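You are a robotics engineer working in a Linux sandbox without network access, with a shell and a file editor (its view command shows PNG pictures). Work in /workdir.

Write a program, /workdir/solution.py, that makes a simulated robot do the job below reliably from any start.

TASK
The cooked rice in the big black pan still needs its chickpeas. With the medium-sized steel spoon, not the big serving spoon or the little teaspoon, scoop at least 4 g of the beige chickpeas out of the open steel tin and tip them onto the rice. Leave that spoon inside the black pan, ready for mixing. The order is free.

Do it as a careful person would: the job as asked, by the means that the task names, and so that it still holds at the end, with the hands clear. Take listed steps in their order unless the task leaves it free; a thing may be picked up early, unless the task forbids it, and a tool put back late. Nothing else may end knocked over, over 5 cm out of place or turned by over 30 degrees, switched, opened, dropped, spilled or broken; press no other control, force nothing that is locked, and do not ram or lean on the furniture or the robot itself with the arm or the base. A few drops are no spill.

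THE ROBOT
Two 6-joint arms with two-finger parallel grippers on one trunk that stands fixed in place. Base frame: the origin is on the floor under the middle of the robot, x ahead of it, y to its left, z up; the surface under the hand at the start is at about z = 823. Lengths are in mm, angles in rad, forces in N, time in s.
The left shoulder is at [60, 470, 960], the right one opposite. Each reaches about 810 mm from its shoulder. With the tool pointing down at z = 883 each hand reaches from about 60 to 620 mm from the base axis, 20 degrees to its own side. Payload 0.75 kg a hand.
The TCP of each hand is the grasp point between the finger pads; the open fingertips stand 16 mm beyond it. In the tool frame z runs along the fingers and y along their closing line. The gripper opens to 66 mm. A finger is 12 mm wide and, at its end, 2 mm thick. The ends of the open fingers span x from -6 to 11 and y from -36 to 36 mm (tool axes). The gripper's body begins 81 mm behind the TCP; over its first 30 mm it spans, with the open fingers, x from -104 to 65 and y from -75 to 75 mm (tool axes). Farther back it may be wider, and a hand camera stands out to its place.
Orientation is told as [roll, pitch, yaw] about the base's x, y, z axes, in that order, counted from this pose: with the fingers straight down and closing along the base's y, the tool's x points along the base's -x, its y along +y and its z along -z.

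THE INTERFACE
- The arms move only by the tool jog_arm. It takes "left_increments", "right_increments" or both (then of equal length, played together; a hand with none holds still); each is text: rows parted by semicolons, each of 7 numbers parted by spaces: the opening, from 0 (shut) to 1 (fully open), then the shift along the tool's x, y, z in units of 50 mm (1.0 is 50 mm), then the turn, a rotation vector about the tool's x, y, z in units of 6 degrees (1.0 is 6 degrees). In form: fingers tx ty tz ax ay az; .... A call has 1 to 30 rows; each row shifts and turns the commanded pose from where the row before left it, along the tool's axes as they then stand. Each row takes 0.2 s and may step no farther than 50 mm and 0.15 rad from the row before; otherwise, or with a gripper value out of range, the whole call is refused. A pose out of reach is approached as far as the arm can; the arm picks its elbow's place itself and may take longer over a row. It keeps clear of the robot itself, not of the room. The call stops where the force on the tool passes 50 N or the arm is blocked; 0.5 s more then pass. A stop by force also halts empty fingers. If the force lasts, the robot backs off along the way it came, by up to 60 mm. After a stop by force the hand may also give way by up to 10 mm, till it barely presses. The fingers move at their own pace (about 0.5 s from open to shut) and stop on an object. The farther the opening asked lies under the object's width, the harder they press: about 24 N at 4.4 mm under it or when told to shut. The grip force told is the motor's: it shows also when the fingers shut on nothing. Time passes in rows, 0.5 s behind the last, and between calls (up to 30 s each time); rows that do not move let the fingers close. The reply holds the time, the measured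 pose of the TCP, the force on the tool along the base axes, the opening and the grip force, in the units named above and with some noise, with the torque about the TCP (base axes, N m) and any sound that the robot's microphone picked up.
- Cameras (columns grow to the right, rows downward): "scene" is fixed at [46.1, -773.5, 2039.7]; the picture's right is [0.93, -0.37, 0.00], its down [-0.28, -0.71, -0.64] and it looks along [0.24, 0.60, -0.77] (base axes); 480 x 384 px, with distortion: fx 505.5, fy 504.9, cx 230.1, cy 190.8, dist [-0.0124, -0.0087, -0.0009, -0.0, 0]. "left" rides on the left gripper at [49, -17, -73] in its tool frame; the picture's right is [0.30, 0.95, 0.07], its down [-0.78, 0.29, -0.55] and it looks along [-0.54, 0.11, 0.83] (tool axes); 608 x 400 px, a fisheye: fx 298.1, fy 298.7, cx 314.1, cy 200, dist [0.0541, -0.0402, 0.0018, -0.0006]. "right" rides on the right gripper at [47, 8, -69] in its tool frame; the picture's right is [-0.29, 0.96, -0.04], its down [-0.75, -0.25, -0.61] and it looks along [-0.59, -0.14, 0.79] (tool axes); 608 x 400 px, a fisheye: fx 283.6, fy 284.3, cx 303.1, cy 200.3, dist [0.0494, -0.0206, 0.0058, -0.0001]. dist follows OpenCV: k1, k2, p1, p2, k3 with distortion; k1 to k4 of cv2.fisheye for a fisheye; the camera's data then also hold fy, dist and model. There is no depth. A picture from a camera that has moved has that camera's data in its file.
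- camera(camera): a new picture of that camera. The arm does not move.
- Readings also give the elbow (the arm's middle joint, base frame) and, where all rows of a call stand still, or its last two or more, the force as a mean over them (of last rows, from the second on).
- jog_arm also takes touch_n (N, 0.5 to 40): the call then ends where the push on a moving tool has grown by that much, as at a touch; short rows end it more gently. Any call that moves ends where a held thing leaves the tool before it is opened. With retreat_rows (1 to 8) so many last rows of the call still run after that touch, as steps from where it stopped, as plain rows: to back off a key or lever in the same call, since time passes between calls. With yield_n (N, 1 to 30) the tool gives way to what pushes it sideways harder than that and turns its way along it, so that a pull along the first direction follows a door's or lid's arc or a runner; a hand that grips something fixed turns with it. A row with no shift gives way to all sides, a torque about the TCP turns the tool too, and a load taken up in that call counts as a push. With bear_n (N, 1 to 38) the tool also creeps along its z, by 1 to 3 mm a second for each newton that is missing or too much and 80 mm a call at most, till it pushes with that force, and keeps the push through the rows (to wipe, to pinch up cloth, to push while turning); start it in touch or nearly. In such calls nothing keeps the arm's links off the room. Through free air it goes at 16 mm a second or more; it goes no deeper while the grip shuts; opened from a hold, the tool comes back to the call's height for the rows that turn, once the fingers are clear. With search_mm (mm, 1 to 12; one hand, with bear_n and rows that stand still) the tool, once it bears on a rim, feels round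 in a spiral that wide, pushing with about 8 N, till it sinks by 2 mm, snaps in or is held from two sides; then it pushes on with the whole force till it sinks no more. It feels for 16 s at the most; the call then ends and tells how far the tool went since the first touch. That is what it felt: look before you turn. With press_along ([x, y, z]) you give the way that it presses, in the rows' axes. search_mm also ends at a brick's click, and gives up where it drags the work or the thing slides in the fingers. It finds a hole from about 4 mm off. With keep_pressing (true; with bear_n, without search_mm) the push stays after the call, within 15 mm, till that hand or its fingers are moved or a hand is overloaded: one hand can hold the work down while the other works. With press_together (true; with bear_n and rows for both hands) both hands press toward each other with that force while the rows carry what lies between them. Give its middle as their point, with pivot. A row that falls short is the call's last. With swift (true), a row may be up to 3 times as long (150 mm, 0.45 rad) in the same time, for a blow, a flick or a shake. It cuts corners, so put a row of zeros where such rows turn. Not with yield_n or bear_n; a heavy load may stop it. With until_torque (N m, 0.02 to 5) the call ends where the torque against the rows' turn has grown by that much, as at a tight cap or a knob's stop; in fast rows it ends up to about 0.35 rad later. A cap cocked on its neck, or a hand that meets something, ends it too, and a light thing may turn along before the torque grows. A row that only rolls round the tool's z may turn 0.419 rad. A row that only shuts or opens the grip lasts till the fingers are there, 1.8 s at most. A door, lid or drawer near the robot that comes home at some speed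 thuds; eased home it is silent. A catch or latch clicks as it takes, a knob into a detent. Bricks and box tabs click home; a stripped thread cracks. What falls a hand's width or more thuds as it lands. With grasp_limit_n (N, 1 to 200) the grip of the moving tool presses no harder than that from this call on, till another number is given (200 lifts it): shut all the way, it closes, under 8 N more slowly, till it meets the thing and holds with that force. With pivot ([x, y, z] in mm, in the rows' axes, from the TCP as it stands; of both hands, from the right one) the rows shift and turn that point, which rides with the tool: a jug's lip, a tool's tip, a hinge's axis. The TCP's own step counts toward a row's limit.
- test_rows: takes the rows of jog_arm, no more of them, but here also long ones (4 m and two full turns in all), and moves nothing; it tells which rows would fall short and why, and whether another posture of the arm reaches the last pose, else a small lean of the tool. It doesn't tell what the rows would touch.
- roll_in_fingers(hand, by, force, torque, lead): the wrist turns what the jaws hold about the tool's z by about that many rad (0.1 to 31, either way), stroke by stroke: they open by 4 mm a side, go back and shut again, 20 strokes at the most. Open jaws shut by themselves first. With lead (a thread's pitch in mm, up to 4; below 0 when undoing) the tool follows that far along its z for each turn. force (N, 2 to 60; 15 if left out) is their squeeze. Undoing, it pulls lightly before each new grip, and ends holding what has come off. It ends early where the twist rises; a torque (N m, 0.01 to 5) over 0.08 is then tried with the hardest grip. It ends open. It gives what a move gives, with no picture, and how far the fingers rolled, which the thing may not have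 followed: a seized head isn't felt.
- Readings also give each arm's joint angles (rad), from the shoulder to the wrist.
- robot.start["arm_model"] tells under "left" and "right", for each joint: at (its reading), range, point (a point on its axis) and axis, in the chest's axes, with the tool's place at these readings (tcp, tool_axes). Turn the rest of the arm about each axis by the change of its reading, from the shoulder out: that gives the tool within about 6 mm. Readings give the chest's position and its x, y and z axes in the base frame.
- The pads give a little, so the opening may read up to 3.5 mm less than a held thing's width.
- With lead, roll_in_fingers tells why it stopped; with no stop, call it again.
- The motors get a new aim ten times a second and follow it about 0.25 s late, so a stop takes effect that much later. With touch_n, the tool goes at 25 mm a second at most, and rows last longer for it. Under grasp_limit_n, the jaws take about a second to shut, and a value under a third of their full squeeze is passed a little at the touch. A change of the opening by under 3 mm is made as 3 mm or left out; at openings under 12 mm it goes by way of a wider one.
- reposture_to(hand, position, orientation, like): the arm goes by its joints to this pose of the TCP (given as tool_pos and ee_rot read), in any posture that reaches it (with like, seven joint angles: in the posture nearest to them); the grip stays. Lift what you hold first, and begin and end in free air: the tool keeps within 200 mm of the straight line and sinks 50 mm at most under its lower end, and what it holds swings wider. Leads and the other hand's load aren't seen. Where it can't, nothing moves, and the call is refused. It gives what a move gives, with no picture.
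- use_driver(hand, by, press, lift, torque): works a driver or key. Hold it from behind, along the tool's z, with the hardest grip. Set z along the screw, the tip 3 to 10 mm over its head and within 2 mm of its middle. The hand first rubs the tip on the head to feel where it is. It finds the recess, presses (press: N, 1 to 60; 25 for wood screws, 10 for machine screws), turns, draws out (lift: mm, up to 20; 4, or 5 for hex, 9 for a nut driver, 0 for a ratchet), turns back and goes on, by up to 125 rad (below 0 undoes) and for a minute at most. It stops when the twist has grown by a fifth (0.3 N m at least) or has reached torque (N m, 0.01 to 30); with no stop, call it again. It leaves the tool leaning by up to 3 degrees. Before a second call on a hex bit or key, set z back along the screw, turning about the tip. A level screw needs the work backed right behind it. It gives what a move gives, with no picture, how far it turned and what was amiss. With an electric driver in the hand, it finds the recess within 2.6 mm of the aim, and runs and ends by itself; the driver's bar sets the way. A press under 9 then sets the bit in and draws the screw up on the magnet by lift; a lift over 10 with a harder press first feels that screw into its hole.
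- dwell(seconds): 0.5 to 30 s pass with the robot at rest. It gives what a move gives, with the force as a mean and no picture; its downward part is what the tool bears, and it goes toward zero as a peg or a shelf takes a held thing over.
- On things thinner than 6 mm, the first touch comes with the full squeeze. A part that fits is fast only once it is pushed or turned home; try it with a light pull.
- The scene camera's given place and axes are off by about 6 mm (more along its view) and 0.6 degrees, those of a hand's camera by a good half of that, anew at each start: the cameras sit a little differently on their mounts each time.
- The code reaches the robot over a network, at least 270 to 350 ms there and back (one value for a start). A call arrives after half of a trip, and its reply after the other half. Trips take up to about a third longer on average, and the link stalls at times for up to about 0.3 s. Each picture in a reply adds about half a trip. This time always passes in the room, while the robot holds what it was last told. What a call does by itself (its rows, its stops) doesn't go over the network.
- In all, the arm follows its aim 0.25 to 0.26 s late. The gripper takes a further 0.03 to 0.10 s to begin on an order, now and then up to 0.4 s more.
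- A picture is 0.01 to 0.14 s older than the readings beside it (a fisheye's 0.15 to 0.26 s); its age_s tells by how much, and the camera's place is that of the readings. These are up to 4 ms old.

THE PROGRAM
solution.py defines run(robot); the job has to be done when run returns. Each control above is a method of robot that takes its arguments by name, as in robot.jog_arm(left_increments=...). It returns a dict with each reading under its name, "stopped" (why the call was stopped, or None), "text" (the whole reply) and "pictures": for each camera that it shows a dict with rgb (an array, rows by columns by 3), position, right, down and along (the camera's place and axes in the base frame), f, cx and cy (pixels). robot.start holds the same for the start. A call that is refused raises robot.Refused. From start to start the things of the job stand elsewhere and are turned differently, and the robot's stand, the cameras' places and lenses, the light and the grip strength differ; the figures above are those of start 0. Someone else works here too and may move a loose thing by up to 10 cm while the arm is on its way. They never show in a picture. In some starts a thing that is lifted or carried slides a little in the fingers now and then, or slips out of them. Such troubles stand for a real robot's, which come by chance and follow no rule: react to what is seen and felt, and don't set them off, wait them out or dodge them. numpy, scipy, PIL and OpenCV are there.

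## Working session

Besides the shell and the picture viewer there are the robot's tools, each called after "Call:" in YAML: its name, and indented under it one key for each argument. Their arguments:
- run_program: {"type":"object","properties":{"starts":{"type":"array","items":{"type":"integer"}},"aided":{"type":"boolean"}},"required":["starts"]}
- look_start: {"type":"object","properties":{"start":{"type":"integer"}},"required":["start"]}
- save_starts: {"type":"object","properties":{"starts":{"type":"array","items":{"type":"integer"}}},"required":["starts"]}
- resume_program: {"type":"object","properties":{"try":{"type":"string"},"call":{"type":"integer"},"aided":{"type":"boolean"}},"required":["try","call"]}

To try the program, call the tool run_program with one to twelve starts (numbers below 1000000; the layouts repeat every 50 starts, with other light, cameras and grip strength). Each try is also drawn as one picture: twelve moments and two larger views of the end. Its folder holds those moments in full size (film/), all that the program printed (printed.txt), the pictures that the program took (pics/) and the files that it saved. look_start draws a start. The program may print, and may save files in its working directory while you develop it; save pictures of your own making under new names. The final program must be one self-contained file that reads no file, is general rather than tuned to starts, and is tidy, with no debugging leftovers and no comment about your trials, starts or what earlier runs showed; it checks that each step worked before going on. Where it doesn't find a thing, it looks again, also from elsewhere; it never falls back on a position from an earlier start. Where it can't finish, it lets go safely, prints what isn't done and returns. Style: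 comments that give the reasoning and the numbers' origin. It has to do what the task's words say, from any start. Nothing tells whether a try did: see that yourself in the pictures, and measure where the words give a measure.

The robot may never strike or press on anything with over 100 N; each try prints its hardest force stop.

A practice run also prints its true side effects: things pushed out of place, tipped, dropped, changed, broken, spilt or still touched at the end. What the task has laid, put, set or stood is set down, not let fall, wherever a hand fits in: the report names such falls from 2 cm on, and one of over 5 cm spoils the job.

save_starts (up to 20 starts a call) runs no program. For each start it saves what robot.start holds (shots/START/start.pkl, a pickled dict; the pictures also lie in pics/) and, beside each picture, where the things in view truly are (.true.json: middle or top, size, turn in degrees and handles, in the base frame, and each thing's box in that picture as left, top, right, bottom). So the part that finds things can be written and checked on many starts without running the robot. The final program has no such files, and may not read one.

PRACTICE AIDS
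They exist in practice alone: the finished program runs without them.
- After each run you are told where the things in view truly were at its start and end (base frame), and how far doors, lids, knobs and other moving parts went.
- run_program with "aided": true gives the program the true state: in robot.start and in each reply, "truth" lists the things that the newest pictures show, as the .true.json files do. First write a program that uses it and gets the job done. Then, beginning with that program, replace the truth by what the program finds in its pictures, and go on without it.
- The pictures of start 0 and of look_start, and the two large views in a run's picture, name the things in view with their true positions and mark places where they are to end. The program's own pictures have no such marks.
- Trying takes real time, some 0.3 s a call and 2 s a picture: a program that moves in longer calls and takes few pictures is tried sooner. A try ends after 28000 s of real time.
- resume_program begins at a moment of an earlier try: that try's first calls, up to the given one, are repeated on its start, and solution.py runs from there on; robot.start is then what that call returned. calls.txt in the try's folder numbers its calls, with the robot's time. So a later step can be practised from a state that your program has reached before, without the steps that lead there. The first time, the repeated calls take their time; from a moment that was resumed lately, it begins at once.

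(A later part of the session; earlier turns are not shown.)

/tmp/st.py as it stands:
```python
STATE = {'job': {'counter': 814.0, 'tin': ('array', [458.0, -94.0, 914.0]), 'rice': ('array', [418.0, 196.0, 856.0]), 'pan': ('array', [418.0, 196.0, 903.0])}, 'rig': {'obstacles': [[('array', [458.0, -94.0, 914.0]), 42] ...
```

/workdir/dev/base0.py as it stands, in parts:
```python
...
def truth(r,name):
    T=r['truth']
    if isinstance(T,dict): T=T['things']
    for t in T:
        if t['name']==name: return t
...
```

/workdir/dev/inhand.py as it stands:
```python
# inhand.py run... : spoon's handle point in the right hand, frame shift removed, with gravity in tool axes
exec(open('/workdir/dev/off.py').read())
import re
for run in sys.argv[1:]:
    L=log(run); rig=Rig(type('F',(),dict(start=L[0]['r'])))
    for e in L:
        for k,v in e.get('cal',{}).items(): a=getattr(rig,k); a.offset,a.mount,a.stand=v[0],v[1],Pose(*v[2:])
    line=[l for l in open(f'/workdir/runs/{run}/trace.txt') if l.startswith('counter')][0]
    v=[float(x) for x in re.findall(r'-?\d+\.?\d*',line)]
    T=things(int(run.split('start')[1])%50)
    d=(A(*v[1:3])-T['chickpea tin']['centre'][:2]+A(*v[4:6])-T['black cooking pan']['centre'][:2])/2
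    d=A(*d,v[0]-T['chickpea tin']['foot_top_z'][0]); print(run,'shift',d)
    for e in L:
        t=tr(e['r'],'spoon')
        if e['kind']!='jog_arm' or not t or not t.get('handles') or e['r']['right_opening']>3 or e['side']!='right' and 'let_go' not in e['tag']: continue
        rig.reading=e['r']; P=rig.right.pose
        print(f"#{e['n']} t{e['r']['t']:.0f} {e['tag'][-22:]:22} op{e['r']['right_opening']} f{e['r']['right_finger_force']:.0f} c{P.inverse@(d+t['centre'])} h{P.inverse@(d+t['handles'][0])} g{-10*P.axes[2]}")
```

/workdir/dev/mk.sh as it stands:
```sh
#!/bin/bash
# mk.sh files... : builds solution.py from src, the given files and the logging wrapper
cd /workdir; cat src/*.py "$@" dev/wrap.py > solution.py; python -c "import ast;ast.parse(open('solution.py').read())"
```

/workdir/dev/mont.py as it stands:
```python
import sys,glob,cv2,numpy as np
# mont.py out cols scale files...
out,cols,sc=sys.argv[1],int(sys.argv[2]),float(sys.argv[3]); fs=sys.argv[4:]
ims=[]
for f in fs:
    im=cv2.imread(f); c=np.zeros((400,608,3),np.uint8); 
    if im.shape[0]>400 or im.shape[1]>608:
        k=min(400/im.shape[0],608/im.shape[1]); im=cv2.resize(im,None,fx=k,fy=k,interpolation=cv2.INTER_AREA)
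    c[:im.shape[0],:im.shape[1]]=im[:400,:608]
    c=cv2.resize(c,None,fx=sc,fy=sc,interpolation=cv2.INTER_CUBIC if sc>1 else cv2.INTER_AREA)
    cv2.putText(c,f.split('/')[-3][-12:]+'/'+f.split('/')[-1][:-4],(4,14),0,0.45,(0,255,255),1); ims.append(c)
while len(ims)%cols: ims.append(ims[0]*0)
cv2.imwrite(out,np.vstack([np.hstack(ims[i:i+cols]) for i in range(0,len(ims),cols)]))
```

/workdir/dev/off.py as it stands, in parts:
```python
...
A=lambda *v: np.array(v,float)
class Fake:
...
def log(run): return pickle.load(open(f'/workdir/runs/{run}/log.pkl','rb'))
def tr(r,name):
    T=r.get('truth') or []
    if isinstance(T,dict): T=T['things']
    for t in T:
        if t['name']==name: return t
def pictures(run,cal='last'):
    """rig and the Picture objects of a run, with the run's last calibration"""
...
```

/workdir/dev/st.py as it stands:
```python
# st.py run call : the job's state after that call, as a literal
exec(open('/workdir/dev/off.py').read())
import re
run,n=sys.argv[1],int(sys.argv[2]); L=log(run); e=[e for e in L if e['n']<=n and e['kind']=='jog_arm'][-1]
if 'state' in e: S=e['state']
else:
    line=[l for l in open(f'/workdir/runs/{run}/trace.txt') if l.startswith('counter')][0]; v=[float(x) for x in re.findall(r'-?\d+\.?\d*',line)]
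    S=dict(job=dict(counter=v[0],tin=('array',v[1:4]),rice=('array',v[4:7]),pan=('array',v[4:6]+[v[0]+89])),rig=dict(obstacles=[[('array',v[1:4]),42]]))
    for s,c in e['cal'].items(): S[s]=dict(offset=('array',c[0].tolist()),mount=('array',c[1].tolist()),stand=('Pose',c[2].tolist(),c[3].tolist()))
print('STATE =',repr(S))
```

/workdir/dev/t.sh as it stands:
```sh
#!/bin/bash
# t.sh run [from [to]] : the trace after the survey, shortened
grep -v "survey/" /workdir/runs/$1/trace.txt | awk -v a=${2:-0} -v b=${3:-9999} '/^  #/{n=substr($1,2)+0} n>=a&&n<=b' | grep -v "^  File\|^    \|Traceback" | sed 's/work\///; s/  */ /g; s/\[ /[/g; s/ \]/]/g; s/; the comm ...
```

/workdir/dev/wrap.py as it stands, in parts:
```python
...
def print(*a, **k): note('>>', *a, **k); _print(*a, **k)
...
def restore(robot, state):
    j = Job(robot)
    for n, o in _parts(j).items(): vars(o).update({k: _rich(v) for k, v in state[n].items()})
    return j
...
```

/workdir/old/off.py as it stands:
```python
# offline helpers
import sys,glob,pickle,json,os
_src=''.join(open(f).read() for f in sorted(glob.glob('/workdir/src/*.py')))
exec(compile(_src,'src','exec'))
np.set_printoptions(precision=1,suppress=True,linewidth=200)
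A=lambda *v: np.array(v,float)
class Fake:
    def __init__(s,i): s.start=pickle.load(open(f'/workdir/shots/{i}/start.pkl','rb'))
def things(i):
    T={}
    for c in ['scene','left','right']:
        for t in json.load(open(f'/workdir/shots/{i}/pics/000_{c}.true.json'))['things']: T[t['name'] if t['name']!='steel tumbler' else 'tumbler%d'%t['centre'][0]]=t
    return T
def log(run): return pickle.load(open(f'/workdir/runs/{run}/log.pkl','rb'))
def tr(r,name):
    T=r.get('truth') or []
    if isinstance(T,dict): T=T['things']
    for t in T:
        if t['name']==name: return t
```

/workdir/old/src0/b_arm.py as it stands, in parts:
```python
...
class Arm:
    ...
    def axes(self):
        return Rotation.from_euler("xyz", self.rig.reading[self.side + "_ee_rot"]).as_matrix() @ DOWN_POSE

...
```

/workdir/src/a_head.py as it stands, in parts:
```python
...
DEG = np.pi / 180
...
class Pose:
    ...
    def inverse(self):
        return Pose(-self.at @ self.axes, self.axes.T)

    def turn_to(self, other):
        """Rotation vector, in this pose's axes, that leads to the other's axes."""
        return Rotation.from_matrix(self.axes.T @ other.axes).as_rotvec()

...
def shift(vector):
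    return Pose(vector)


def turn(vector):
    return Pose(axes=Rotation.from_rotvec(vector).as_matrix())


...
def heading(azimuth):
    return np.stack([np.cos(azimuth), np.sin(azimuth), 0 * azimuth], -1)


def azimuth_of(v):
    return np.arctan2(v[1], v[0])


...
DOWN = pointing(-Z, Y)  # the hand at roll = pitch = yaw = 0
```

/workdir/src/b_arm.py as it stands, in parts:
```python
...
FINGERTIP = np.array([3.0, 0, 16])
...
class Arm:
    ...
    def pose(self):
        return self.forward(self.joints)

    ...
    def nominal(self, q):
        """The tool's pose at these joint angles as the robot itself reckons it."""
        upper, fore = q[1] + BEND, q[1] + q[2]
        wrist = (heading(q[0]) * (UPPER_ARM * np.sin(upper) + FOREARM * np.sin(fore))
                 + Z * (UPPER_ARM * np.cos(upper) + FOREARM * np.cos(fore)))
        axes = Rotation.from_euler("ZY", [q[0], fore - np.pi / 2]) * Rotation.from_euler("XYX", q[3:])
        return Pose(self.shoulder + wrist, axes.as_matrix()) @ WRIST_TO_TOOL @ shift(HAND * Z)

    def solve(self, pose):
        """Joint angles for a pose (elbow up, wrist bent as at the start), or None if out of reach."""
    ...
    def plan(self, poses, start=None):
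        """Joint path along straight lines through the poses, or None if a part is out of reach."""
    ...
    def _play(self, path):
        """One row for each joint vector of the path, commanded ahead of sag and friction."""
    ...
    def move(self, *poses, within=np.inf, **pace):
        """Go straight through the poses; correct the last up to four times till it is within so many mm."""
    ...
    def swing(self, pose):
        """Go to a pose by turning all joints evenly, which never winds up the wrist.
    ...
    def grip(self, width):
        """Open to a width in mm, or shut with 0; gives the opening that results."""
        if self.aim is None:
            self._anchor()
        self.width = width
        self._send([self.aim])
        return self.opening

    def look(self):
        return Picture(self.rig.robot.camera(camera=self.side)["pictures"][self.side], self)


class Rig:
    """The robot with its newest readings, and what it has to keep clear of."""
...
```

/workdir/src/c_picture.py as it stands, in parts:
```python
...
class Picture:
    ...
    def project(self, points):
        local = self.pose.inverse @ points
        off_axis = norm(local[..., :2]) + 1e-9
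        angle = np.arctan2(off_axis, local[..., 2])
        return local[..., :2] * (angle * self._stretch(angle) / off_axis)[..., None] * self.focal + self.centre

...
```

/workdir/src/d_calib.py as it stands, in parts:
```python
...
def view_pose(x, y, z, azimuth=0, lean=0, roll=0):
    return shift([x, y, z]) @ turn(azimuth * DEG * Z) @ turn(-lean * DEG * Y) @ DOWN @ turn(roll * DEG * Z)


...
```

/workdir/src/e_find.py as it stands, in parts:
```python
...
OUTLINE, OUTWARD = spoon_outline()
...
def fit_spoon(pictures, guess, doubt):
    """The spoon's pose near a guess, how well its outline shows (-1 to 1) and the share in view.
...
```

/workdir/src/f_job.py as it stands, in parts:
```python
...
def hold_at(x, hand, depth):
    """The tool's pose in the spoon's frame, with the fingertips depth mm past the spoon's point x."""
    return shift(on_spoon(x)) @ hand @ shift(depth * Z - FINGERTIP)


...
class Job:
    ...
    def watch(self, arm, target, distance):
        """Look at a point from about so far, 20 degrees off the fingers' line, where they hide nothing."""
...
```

Call:
resume_program:
  try: "016_start10"
  call: 78
  aided: true

```text
start 10: the program ran to its end; ended at 319 s after 29 calls; force stops 0; side effects: none; picture: runs/018_start10/film.png
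truly, at the start (base frame, mm): spoon middle [331.0, -268.0, 823.0], turned 17.0 degrees; chickpea tin middle [460.0, -95.0, 864.0], turned -39.0 degrees; black cooking pan middle [421.0, 196.0, 870.0], turned -94.0 degrees; steel tumbler middle [564.0, -176.0, 860.0], turned -70.0 degrees; steel tumbler middle [572.0, -72.0, 860.0], turned -94.0 degrees
truly, at the end (base frame, mm): spoon middle [467.0, -135.0, 910.0], turned 83.0 degrees; chickpea tin middle [458.0, -100.0, 864.0], turned -39.0 degrees; black cooking pan middle [421.0, 196.0, 870.0], turned -94.0 degrees; steel tumbler middle [564.0, -176.0, 860.0], turned -70.0 degrees; steel tumbler middle [572.0, -72.0, 860.0], turned -94.0 degrees; sponge middle [361.0, 667.0, 830.0]; teaspoon middle [592.0, -351.0, 819.0], turned -91.0 degrees
truly, parts that move: rice cooker heat dial turns from 210 (shut) to 0 (open) degrees: 210 at the start, 210 to 210 on the way, 210 at the end; top left drawer unit drawer slides from 0 (shut) to 475 (open) mm: 0 at the start, 0 to 0 on the way, 0 at the end; large burner knob turns from 0 (shut) to 180 (open) degrees: 0 at the start, 0 to 0 on the way, 0 at the end; left pot cupboard door turns from 0 (shut) to 108 (open) degrees: 0 at the start, 0 to 0 on the way, 0 at the end
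CRASH Trouble('the right arm stopped: stopped in row 11 (right hand): the held thing left the tool; the commanded pose is now the measured one')
```

```bash
cd /workdir && OMP_NUM_THREADS=1 python dev/inhand.py 018_start10 | sed 's/  */ /g'; dev/t.sh 018_start10 | grep -o "err\[[^]]*\]" | tr '\n' ' '
```

```text
018_start10 shift [-2.5 0.5 0. ]
#2 t186 steep/move op2.0 f25 c[ 4.4 4. 49.9] h[ 3.8 -0.1 24.7] g[-0.1 6.9 7.2]
#3 t188 steep/move op2.0 f25 c[ 4.4 4.1 49.4] h[ 3.2 0.4 23.7] g[-0. 4. 9.2]
#4 t194 steep/still op2.0 f25 c[ 4.7 4.3 50.5] h[ 3.4 0.6 24.8] g[-0. 4. 9.2]
#5 t200 steep/still op2.0 f25 c[ 3.8 4. 50.6] h[ 3.4 0.6 24.8] g[-0. 4. 9.2]
#6 t205 level/swing op2.0 f25 c[ 4.1 3.7 51. ] h[ 3.3 -0.7 25.6] g[-0. 9.9 1. ]
#7 t210 level/still op2.0 f25 c[ 4.5 3.1 51.4] h[ 3. -0.3 25.3] g[-0.1 9.9 1. ]
#8 t216 level/still op2.0 f25 c[ 3.9 3.1 50.6] h[ 3. -0.3 25.3] g[-0.1 9.9 1. ]
#9 t221 rollm/move op1.8 f25 c[ 2.6 4.7 51.6] h[ 3.1 0.4 25.7] g[-7. 6.1 3.9]
#10 t227 rollm/still op2.0 f25 c[ 2.7 4.5 51.6] h[ 3.2 0.2 25.7] g[-6.9 6.1 3.9]
#11 t232 rollm/still op2.0 f25 c[ 2.7 4.5 51.6] h[ 3.2 0.2 25.7] g[-6.9 6.1 3.9]
#12 t236 level/swing op2.0 f25 c[ 0.4 4. 50.6] h[ 2.5 0.5 25.4] g[-0. 10. 1.]
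#13 t242 level/still op2.0 f25 c[ 0.1 3.4 50.6] h[ 2.2 -0.2 25.5] g[-0. 10. 1.]
#14 t247 level/still op2.0 f25 c[-0.1 2.5 50.9] h[ 2. -1. 25.7] g[-0. 10. 1.]
#15 t253 rollp/move op2.0 f24 c[ 0.2 4.2 51.4] h[ 1.8 -0. 25.3] g[7.8 4.8 3.9]
#16 t258 rollp/still op2.0 f25 c[ 1.4 4. 51.2] h[ 3. -0.2 25.1] g[7.8 4.8 3.9]
#17 t264 rollp/still op2.0 f25 c[ 1.4 4. 51.2] h[ 3. -0.2 25.1] g[7.8 4.8 3.9]
#18 t268 level/swing op2.0 f25 c[ 4. 3.3 51.5] h[ 4.7 -1. 24.7] g[-0.1 9.9 1. ]
#19 t274 level/still op1.8 f25 c[ 3.7 3.1 51.7] h[ 4.4 -0.3 25.1] g[-0.1 9.9 1. ]
#20 t279 level/still op2.0 f25 c[ 3.7 3.1 51.7] h[ 4.4 -0.3 25.1] g[-0.1 9.9 1. ]
#21 t284 slow/move op2.0 f25 c[ 3.3 3.5 50.5] h[ 5.1 -1.2 24. ] g[ 0. 9.8 -2.1]
#22 t289 slow/move op2.0 f25 c[ 3.6 3.3 50.3] h[ 5. -0. 25.] g[-0. 9.8 -2.1]
#23 t294 slow/move op2.0 f25 c[ 3.5 2.9 50.2] h[ 5.5 -0.8 24.5] g[ 0. 9.8 -2.2]
#24 t299 slow/move op2.0 f24 c[ 3.5 3.9 50.4] h[ 4.3 -0.7 24.6] g[-0.1 9.8 -2.1]
#25 t304 slow/move op2.0 f25 c[ 3. 3. 50.] h[ 5.1 -0.6 24.2] g[ 0.1 9.8 -2.2]
#26 t308 slow/move op2.0 f25 c[ 3.8 4. 48.9] h[ 6.8 -0.6 22.6] g[-0.1 9.8 -2.1]
#27 t312 fast/swing op2.0 f25 c[ 3.3 3.3 47.4] h[ 6.9 -0.6 22. ] g[-0. 6.9 7.2]
#28 t316 fast/swing op2.0 f25 c[ 4.3 3.6 47.9] h[ 7. -0.5 22.3] g[-0.1 9.3 3.6]
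#29 t319 fast/swing op0.0 f18 c[ 46.2 47.9 189.9] h[ 61.7 39.1 170.6] g[-0. 7. 7.1]
err[-0.6 -0.5 0.9] err[0.2 -0.8 -1.7] err[-1.6 0.5 -0.4] err[-0.3 0.4 -0.7] err[-0.9 1.2 1.6] err[1.5 -0.2 -0.9] err[-0.9 1.1 1.1] err[0.2 -0.5 2.2] err[-1.5 1.4 2.2] err[0.6 0.8 2.4] err[-0.6 0.2 1.5] err[-0.1 -0.5 3.7] err[-1.7 1.3 1.2] err[-1. 0. -2.4] err[-2.2 0.8 -1.4] err[-0.2 3. 0.7] 
```

```bash
cd /workdir && dev/t.sh 016_start10 0 47 | head; cat > dev/x3.py <<'EOF'
def run(robot):
    j=restore(robot,STATE); r=j.right; l=j.left
    j.watch(r,j.tin-60*Z,210)
    az=azimuth_of(j.tin-r.shoulder); e=heading(az); side=heading(az-np.pi/2)
    G=view_pose(*(j.tin+41*side-20*Z),az/DEG,45)@shift(-FINGERTIP)
    r.width=36; r.swing(shift(70*Z)@G); r.move(G,within=2,speed=60); r.grip(0)
    H=shift(90*Z)@G; r.move(H,speed=50); r.look()
    def weigh():
        q0=r.solve(H); T=[]
        for i in range(90):
            s=1 if i%2 else -1
            r._play(np.linspace(r.joints,q0+s*np.array([0,0.012,0.015,0.03,0.04,0.04]),5))
            R=j.rig.reading; P=r.nominal(r.read_joints); F=np.array(R['right_wrist_force']); M=np.array(R['right_torque'])
            T.append([-side@(M+np.cross(0.2*P.z,F)),F[2],M@P.z])
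        T=np.array(T[2:]).reshape(-1,2,3).mean(1)
        t=robot.truth['chickpea tin']; print('torque',np.round(T.mean(0),4).tolist(),np.round(T.std(0)/len(T)**.5,4).tolist(),'lever',(np.array(t['centre'])-(r.pose.at-200*r.pose.z))@e,t)
    weigh()
    over=lambda d,lean,roll,h=170: view_pose(*(j.rice+d+h*Z),azimuth_of(j.rice-r.shoulder)/DEG-20,lean,roll)
    r.move(over(np.array([-30,-110,0]),45,0),speed=60)
    for d,lean,roll in [((-30,-90,0),55,60),((-30,-80,0),65,90),((-80,-40,0),70,105),((40,-50,0),75,115),((-50,0,0),80,125),((-20,0,0),85,160)]:
        r.move(over(np.array(d),lean,-roll,140),speed=40,spin=0.25)
    r.look(); r.move(over(np.array([-30,-110,0]),60,-80)); r.move(over(np.array([-30,-110,0]),45,0)); r.move(H); r.look()
    weigh()
    j.watch(l,j.rice,230); j.watch(l,j.rice+[40,0,0],300)
    r.move(G,speed=50); r.grip(36); r.move(H); weigh()
EOF
python dev/st.py 016_start10 48 > /tmp/st.py; dev/mk.sh /tmp/st.py dev/x3.py
```

```text
counter 814 tin [458. -94. 914.] rice [418. 196. 856.] 42.0 [array([568., -70., 906.]), array([560., -174., 906.])]
spot [330.1 -267. 814.] 17.5135570525892 0.8795990170910954 1.0 [0.52, 0.52]
 #44 t109 L watch/swing p[386.5 220.7 1019.4] err[-3.3 3.1 -1.5] op65.9/65.9 F[-12 10 -4]
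 #45 cam left watch/look
 #46 t112 L park/swing p[231.6 471.7 1121.2] err[1.6 1.7 1.2] op65.9/65.9 F[10 -1 8]
hold (0, np.float64(92.79629384239078), (180, 0, 0))
 #47 t117 R pick_up/swing p[294.1 -257. 1052.4] err[-1.5 1. 2.1] op65.9/65.9 F[1 1 8]
```

Call:
resume_program:
  try: "016_start10"
  call: 46
  aided: true

```text
start 10: the program ran to its end; ended at 120 s after 4 calls; force stops 0; side effects: none; picture: runs/019_start10/film.png
truly, at the start (base frame, mm): spoon middle [331.0, -268.0, 823.0], turned 17.0 degrees; chickpea tin middle [460.0, -95.0, 864.0], turned -39.0 degrees; black cooking pan middle [421.0, 196.0, 870.0], turned -94.0 degrees; steel tumbler middle [564.0, -176.0, 860.0], turned -70.0 degrees; steel tumbler middle [572.0, -72.0, 860.0], turned -94.0 degrees
truly, at the end (base frame, mm): spoon middle [331.0, -268.0, 823.0], turned 17.0 degrees; chickpea tin middle [460.0, -95.0, 864.0], turned -39.0 degrees; black cooking pan middle [421.0, 196.0, 870.0], turned -94.0 degrees; steel tumbler middle [564.0, -176.0, 860.0], turned -70.0 degrees; steel tumbler middle [572.0, -72.0, 860.0], turned -94.0 degrees; teaspoon middle [592.0, -351.0, 819.0], turned -91.0 degrees; lump of jaggery middle [741.0, -246.0, 830.0], turned -103.0 degrees; lump of jaggery middle [775.0, -228.0, 830.0], turned -114.0 degrees; jaggery bowl middle [767.0, -253.0, 832.0], turned -129.0 degrees; lump of jaggery middle [759.0, -279.0, 831.0], turned -116.0 degrees; lump of jaggery middle [793.0, -260.0, 830.0], turned -117.0 degrees; sponge middle [361.0, 667.0, 830.0]; steel rice spoon middle [486.0, -458.0, 826.0], turned -115.0 degrees; rice tin lid middle [874.0, -107.0, 909.0], turned -83.0 degrees; rice tin middle [874.0,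 -107.0, 864.0], turned -83.0 degrees; piece of ginger middle [809.0, -361.0, 823.0], turned 15.0 degrees
truly, parts that move: rice cooker heat dial turns from 210 (shut) to 0 (open) degrees: 210 at the start, 210 to 210 on the way, 210 at the end; top left drawer unit drawer slides from 0 (shut) to 475 (open) mm: 0 at the start, 0 to 0 on the way, 0 at the end; large burner knob turns from 0 (shut) to 180 (open) degrees: 0 at the start, 0 to 0 on the way, 0 at the end
CRASH Trouble('a move of the right arm is out of reach')
```

```bash
cd /workdir && cat > /tmp/k.py <<'EOF'
exec(open('/workdir/dev/off.py').read())
rig=Rig(Fake(10)); r=rig.right; tin=A(458,-94,914); rice=A(418,196,856)
az=azimuth_of(tin-r.shoulder); side=heading(az-np.pi/2)
for lean in (25,30,35,45):
    G=view_pose(*(tin+41*side-20*Z),az/DEG,lean)@shift(-FINGERTIP); print(lean,r.solve(G),r.solve(shift(90*Z)@G))
for off in (-40,-30,30,40):
  for sg in (1,-1):
    over=lambda d,lean,roll,h=140: view_pose(*(rice+d+h*Z),azimuth_of(rice-r.shoulder)/DEG+off,lean,roll)
    W=[over(A(-60,-150,0),35,0,170)]+[over(A(*d),lean,sg*roll) for d,lean,roll in [((-30,-110,0),55,60),((-30,-100,0),65,90),((-90,-70,0),70,105),((30,-90,0),75,115),((-50,-50,0),80,125),((-20,-60,0),85,145)]]
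    print(off,sg,[r.solve(w) is not None for w in W],r.plan([shift(90*Z)@view_pose(*(tin+41*side-20*Z),az/DEG,30)]+W) is not None)
EOF
python /tmp/k.py
```

```text
25 [ 0.7  0.4  1.5  0.1  0.7 -0.1] [ 0.7  0.4  1.3  0.   1.  -0.1]
30 [ 0.7  0.4  1.6  0.1  0.6 -0.1] [ 0.7  0.3  1.4  0.1  0.9 -0.1]
35 [ 0.7  0.4  1.7  0.1  0.5 -0.2] [ 0.7  0.3  1.5  0.1  0.7 -0.1]
45 None [ 0.7  0.2  1.7  0.2  0.4 -0.2]
-40 1 [True, True, False, True, True, True, True] False
-40 -1 [True, True, True, True, True, True, True] True
-30 1 [True, True, False, True, True, True, True] False
-30 -1 [True, True, True, True, True, True, True] True
30 1 [True, True, True, True, True, True, True] True
30 -1 [True, True, False, True, True, True, True] False
40 1 [True, True, True, True, True, True, True] True
40 -1 [True, True, False, True, True, True, True] False
```

```bash
cd /workdir && python - <<'EOF'
s=open('dev/x3.py').read()
s=s.replace("az/DEG,45)@shift","az/DEG,35)@shift").replace("/DEG-20,lean","/DEG-35,lean").replace("[-30,-110,0]),45,0","[-60,-150,0]),35,0").replace("-roll,140","-roll,165")
s=s.replace("[((-30,-90,0),55,60),((-30,-80,0),65,90),((-80,-40,0),70,105),((40,-50,0),75,115),((-50,0,0),80,125),((-20,0,0),85,160)]","[((-30,-110,0),55,60),((-30,-100,0),65,90),((-60,-70,0),70,105),((30,-90,0),75,115),((-40,-40,0),80,125),((20,-30,0),85,145)]")
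s=s.replace("H=shift(90*Z)@G;","H=shift(90*Z)@view_pose(*G.at,az/DEG,52);").replace("r.move(H,speed=50)","r.move(shift(40*Z)@G,H,speed=50)").replace("r.move(G,speed=50)","r.move(shift(40*Z)@G,G,speed=50)").replace("r.grip(36); r.move(H)","r.grip(36); r.move(shift(40*Z)@G,H)")
open('dev/x3.py','w').write(s)
EOF
dev/mk.sh /tmp/st.py dev/x3.py
```

```text
(no output)
```

Call:
resume_program:
  try: "016_start10"
  call: 46
  aided: true

```text
start 10: the program ran to its end; ended at 454 s after 176 calls; force stops 0; side effects: none; picture: runs/020_start10/film.png
truly, at the start (base frame, mm): spoon middle [331.0, -268.0, 823.0], turned 17.0 degrees; chickpea tin middle [460.0, -95.0, 864.0], turned -39.0 degrees; black cooking pan middle [421.0, 196.0, 870.0], turned -94.0 degrees; steel tumbler middle [564.0, -176.0, 860.0], turned -70.0 degrees; steel tumbler middle [572.0, -72.0, 860.0], turned -94.0 degrees
truly, at the end (base frame, mm): spoon middle [331.0, -268.0, 823.0], turned 17.0 degrees; chickpea tin middle [473.0, -114.0, 864.0], turned -34.0 degrees; black cooking pan middle [422.0, 197.0, 870.0], turned -93.0 degrees; steel tumbler middle [564.0, -176.0, 860.0], turned -70.0 degrees; steel tumbler middle [572.0, -72.0, 860.0], turned -94.0 degrees; teaspoon middle [592.0, -351.0, 819.0], turned -91.0 degrees; lump of jaggery middle [741.0, -246.0, 830.0], turned -103.0 degrees; lump of jaggery middle [775.0, -228.0, 830.0], turned -114.0 degrees; jaggery bowl middle [767.0, -253.0, 832.0], turned -129.0 degrees; lump of jaggery middle [759.0, -279.0, 831.0], turned -116.0 degrees; sponge middle [361.0, 667.0, 830.0]; steel rice spoon middle [486.0, -458.0, 826.0], turned -115.0 degrees; lump of jaggery middle [793.0, -260.0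, 830.0], turned -117.0 degrees; rice tin lid middle [874.0, -107.0, 909.0], turned -83.0 degrees; rice tin middle [874.0, -107.0, 864.0], turned -83.0 degrees; piece of ginger middle [809.0, -361.0, 823.0], turned 15.0 degrees
truly, parts that move: rice cooker heat dial turns from 210 (shut) to 0 (open) degrees: 210 at the start, 210 to 210 on the way, 210 at the end
torque [0.5453, -3.6011, -0.0886] [0.0222, 0.0632, 0.0055] lever 171.05265586563104 {'name': 'chickpea tin', 'centre': [460.0, -85.0, 934.0], 'size': [84.0, 84.0, 100.0], 'yaw': -35.0, 'tilt': 23, 'foot_top_z': [870.0, 998.0], 'n': 99}
CRASH Trouble('the right arm stopped: stopped in row 1 (right hand): the held thing left the tool; the commanded pose is now the measured one')
```

```bash
cd /workdir && dev/t.sh 020_start10 | grep -v weigh | cut -c1-150; dev/t.sh 020_start10 | grep weigh | awk 'NR%12==0' | cut -c1-150; R=runs/020_start10; python dev/mont.py /tmp/m.png 3 1 $(ls $R/pics/*right.png | tail -4) $R/film/0[78]*.png
```

```text
 #2 t117 R watch/swing p[440.8 -110.1 981.2] err[-1.3 -1.2 -0.2] op65.9/65.9 F[-20 -16 -6]
 #3 cam right watch/look
 #4 t120 R swing p[480.9 -129.7 979.8] err[-0.3 -1.3 1.] op65.9/36.0 F[15 13 1]
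 #5 t122 R move p[482.9 -131. 910.4] err[1.7 -2.5 1.5] op65.9/36.0 F[3 2 7]
 #6 t123 R move p[480.9 -127.9 908.7] err[-0.4 0.5 -0.2] op65.9/36.0 F[4 1 7]
 #7 t124 R grip p[480.7 -127.1 908.1] op65.9/3.6 F[5 2 7]
 #8 t128 R move p[481.8 -129.6 993.9] err[0.6 -1.2 -5.] op65.9/3.4 F[14 10 -4]
 #9 cam right look
>> torque [0.5453, -3.6011, -0.0886] [0.0222, 0.0632, 0.0055] lever 171.05265586563104 {'name': 'chickpea tin', 'centre': [460.0, -85.0, 934.0], 'size
 #100 t300 R move p[359.1 44.3 1022.5] err[1.1 -1.7 -3.5] op65.9/2.7 F[-10 -24 -10]
 #101 t306 R move p[389.5 83.5 1013.6] err[1.5 -2.5 -7.4] op65.9/2.2 F[-3 -6 1]
 #102 t310 R move p[387.2 94.9 1014.9] err[-0.8 -1.1 -6.1] op65.9/2.2 F[1 5 4]
 #103 t312 R move p[358.5 122.8 1016.] err[0.5 -3.2 -5.] op65.9/2.2 F[-6 -25 -2]
 #104 t316 R move p[448.5 103.9 1017.4] err[0.5 -2.1 -3.6] op65.9/2.2 F[-9 -18 0]
 #105 t320 R move p[378.9 154. 1017.1] err[0.9 -2. -3.9] op65.9/2.5 F[-7 -28 -1]
 #106 t323 R move p[439.2 163.3 1017.4] err[1.2 -2.7 -3.6] op65.9/2.2 F[-12 -29 1]
 #107 cam right look
 #108 t327 R move p[389.5 84. 1023.] err[1.5 -2. -3.] op65.9/2.2 F[8 25 -1]
 #109 t331 R move p[358.7 43.1 1019.6] err[0.7 -2.9 -6.4] op65.9/2.1 F[8 18 -1]
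 #110 t334 R move p[481.3 -131.5 996.6] err[0. -3.1 -2.2] op65.9/2.1 F[16 11 -2]
 #111 cam right look
<run_path>.Trouble: the right arm stopped: stopped in row 1 (right hand): the held thing left the tool

CPU 1.578017274
 #21 t151 R weigh p[469.1 -128.6 977.4] err[-3.1 1.3 -3.6] op65.9/3.6 F[2 1 3]
 #33 t173 R weigh p[470.9 -130.2 977.6] err[-1.2 -0.3 -3.4] op65.9/3.6 F[2 1 4]
 #45 t195 R weigh p[469.8 -129.8 977.5] err[-2.3 0.2 -3.5] op65.9/2.7 F[1 0 2]
 #57 t217 R weigh p[470.9 -130.6 976.7] err[-1.3 -0.7 -4.3] op65.9/2.7 F[-2 -2 0]
 #69 t240 R weigh p[471.8 -130.2 979.3] err[-0.3 -0.3 -1.7] op65.9/2.8 F[2 1 2]
 #81 t262 R weigh p[470.9 -129.9 979.6] err[-1.2 0.1 -1.4] op65.9/2.7 F[1 1 3]
 #93 t284 R weigh p[469.1 -130.8 976.6] err[-3. -0.9 -4.4] op65.9/2.4 F[-2 -3 1]
 #117 t345 R weigh p[471.1 -130.7 979.] err[-1. -0.8 -2.] op65.9/2.2 F[2 0 4]
 #129 t367 R weigh p[471.6 -132.8 980.3] err[-0.5 -2.9 -0.7] op65.9/2.2 F[2 0 4]
 #141 t390 R weigh p[471.5 -131.4 979.3] err[-0.6 -1.5 -1.7] op65.9/2.1 F[2 1 4]
 #153 t412 R weigh p[470.9 -131. 978.8] err[-1.3 -1.1 -2.2] op65.9/2.1 F[2 1 3]
 #165 t434 R weigh p[471.7 -132.1 981.2] err[-0.4 -2.2 0.2] op65.9/2.1 F[3 1 4]
```

View /tmp/m.png

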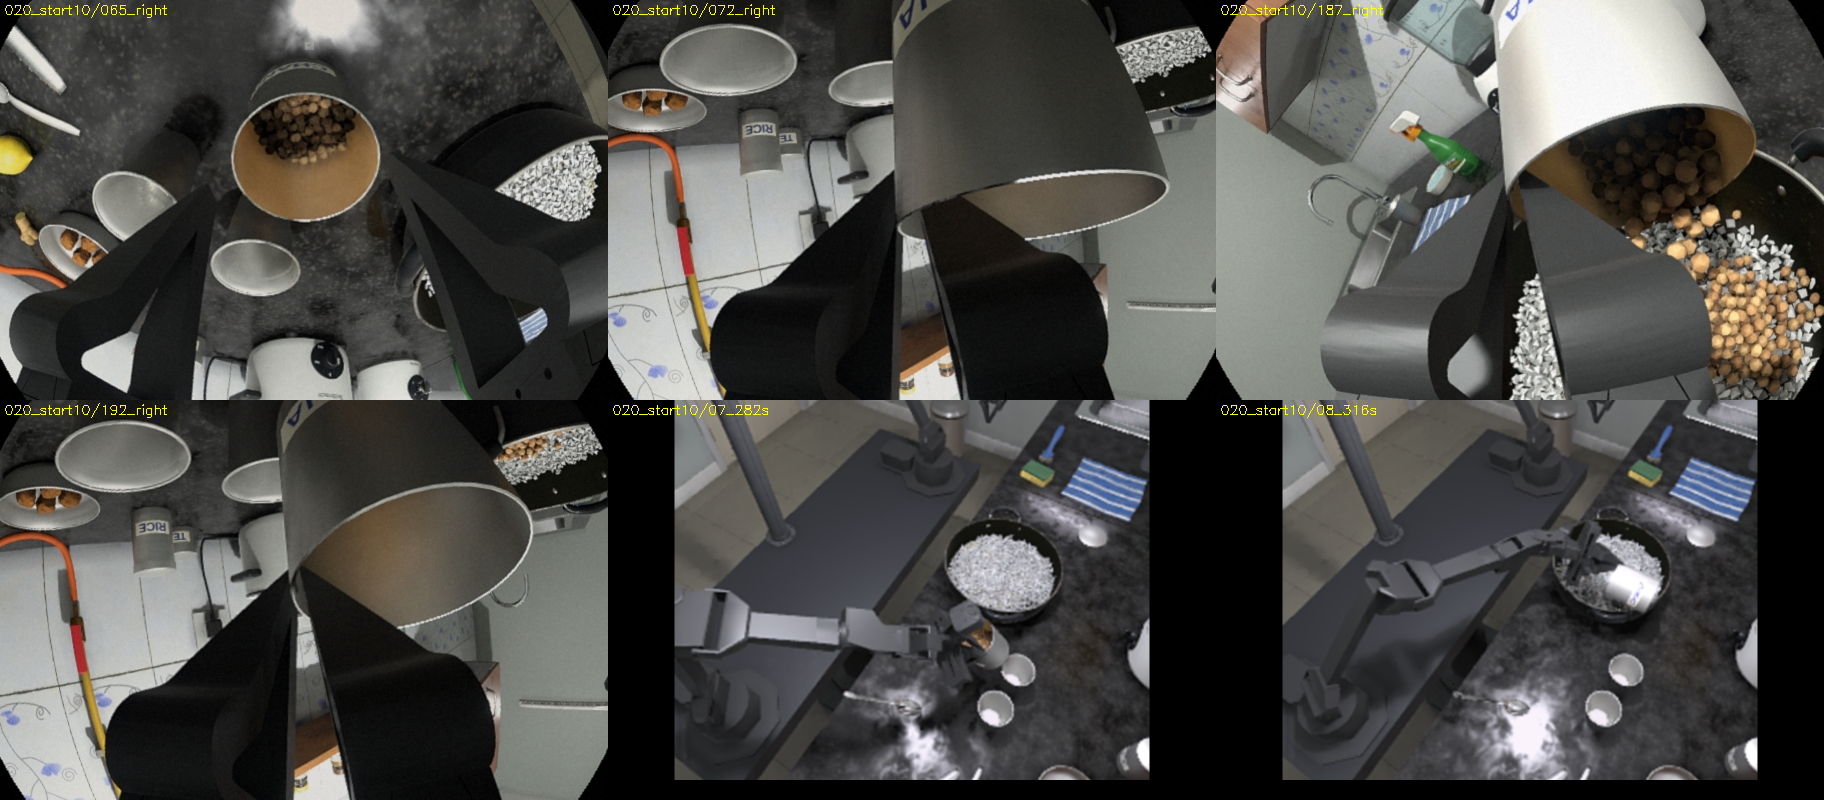

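```bash
cd /workdir && cat > /tmp/k.py <<'EOF'
exec(open('/workdir/dev/off.py').read())
np.set_printoptions(precision=3)
L=log('020_start10'); rig=Rig(type('F',(),dict(start=L[0]['r']))); r=rig.right
for lo,hi in ((12,55),(56,99),(114,143),(144,173)):
    T=[]
    for e in L:
        if lo<=e['n']<=hi:
            R=rig.reading=e['r']; q=r.read_joints; P=r.nominal(q); F=A(*R['right_wrist_force']); M=A(*R['right_torque']); t=tr(R,'chickpea tin'); c=A(*t['centre'])
            tau=[];lev=[]
            for j in range(6):
                Q=r.nominal(q+1e-5*np.eye(6)[j]); tau.append(F@(Q.at-P.at)/1e-2+M@(P.axes@P.turn_to(Q))/1e-5); lev.append(-((Q@(P.inverse@c))-c)[2]/1e-2)
            T.append(np.r_[tau,lev,1000*(q-e['aim'])])
    T=np.array(T).reshape(-1,2,18).mean(1); print('tau',T.mean(0)[:6],'+-',T.std(0)[:6]/len(T)**.5,'lever',T.mean(0)[6:12],'lag',T.mean(0)[12:].round(1))
EOF
python /tmp/k.py; python - <<'EOF'
import cv2
a=cv2.imread('/workdir/runs/020_start10/film.png'); print(a.shape); cv2.imwrite('/tmp/m.png',cv2.resize(a[600:,:],None,fx=1.5,fy=1.5,interpolation=cv2.INTER_CUBIC))
EOF
```

```text
tau [ 0.207  2.128  1.338 -0.12   0.493 -0.092] +- [0.064 0.041 0.056 0.009 0.023 0.007] lever [ 0.     0.55   0.439 -0.064  0.141 -0.039] lag [-2.  27.2  9.1 -4.9  7.2 -4.7]
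tau [ 0.23   2.155  1.4   -0.12   0.523 -0.085] +- [0.067 0.049 0.084 0.008 0.033 0.009] lever [-0.     0.557  0.446 -0.064  0.147 -0.037] lag [-3.5 28.   9.5 -1.7  7.2 -7.7]
tau [ 0.168  1.507  0.734 -0.048  0.275 -0.046] +- [0.071 0.088 0.138 0.008 0.052 0.012] lever [ 0.     0.556  0.447 -0.063  0.148 -0.037] lag [-5.  21.1 13.  -1.9  5.4 -6.3]
tau [ 0.108  1.485  0.802 -0.074  0.278 -0.064] +- [0.072 0.054 0.098 0.006 0.039 0.01 ] lever [ 0.     0.552  0.444 -0.061  0.145 -0.035] lag [-5.7 20.5 12.1  0.   7.2 -8.1]
(1000, 1280, 3)
```

View /tmp/m.png

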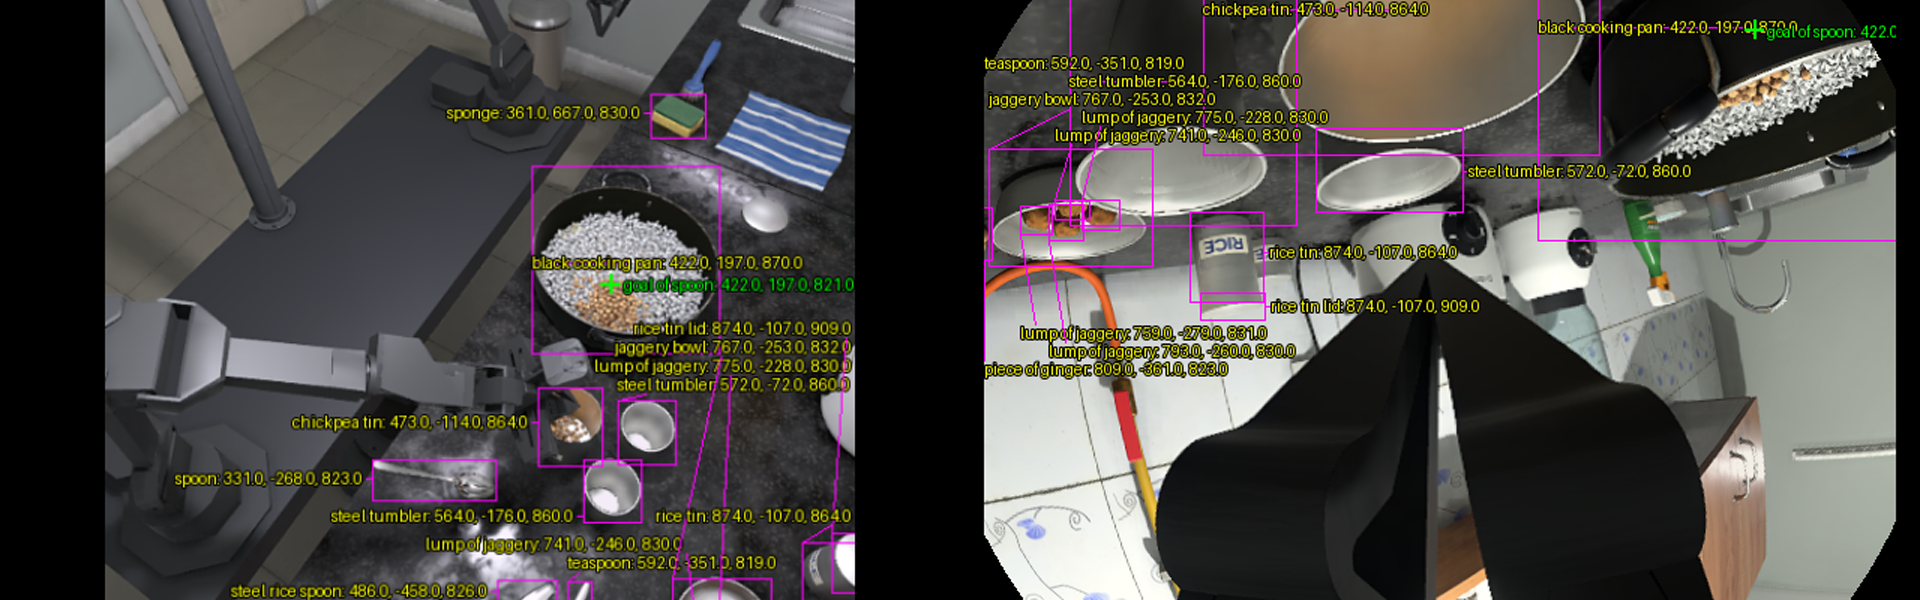

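```bash
cd /workdir && cat >> dev/off.py <<'EOF'
def draw(P,*poses,text=''):
    im=cv2.resize(P.rgb[...,::-1].astype(np.uint8),None,fx=1,fy=1)
    for pose,c in zip(poses,[(0,255,0),(0,0,255),(255,255,0)]):
        for p in P.project(pose@OUTLINE): cv2.circle(im,tuple((p*16).astype(int).clip(-99999,99999).tolist()),12,c,-1,cv2.LINE_AA,4)
    cv2.putText(im,text,(4,392),0,0.5,(0,255,255),1); return im
def sheet(ims,cols=3,scale=1,out='/tmp/m.png'):
    ims=list(ims)
    while len(ims)%cols: ims.append(ims[0]*0)
    cv2.imwrite(out,cv2.resize(np.vstack([np.hstack(ims[i:i+cols]) for i in range(0,len(ims),cols)]),None,fx=scale,fy=scale,interpolation=cv2.INTER_AREA))
EOF
cat > /tmp/k.py <<'EOF'
exec(open('/workdir/dev/off.py').read())
import re
ims=[]
for s in (0,1,7,10,21,25):
    run=f'016_start{s}'; rig,Ps=pictures(run)
    h=[l for l in open(f'/workdir/runs/{run}/trace.txt') if l.startswith('hold')][-1]; yaw,pitch,roll=map(int,re.findall(r'-?\d+',h)[-3:])
    hold = hold_at(10, turn(roll * DEG * X) @ turn(pitch * DEG * Y) @ turn(yaw * DEG * Z) @ DOWN, 10.5)
    for i,P in enumerate([P for P in Ps if 'pick_up' in P.tag][-3:]):
        g=P.tool@shift(50*Z*(i==0))@hold.inverse
        f,c,sh=fit_spoon([P],g,(3,2,1,0,0,1.5) if i<2 else (3,0.5,2,8,2,1))
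        t=f'{s} {(g.inverse@f).at} {g.turn_to(f)/DEG} c{c:.2f} s{sh:.2f}'; ims.append(draw(P,f,text=t))
sheet(ims,3,0.8)
EOF
OMP_NUM_THREADS=1 python /tmp/k.py
```

```text
(no output)
```

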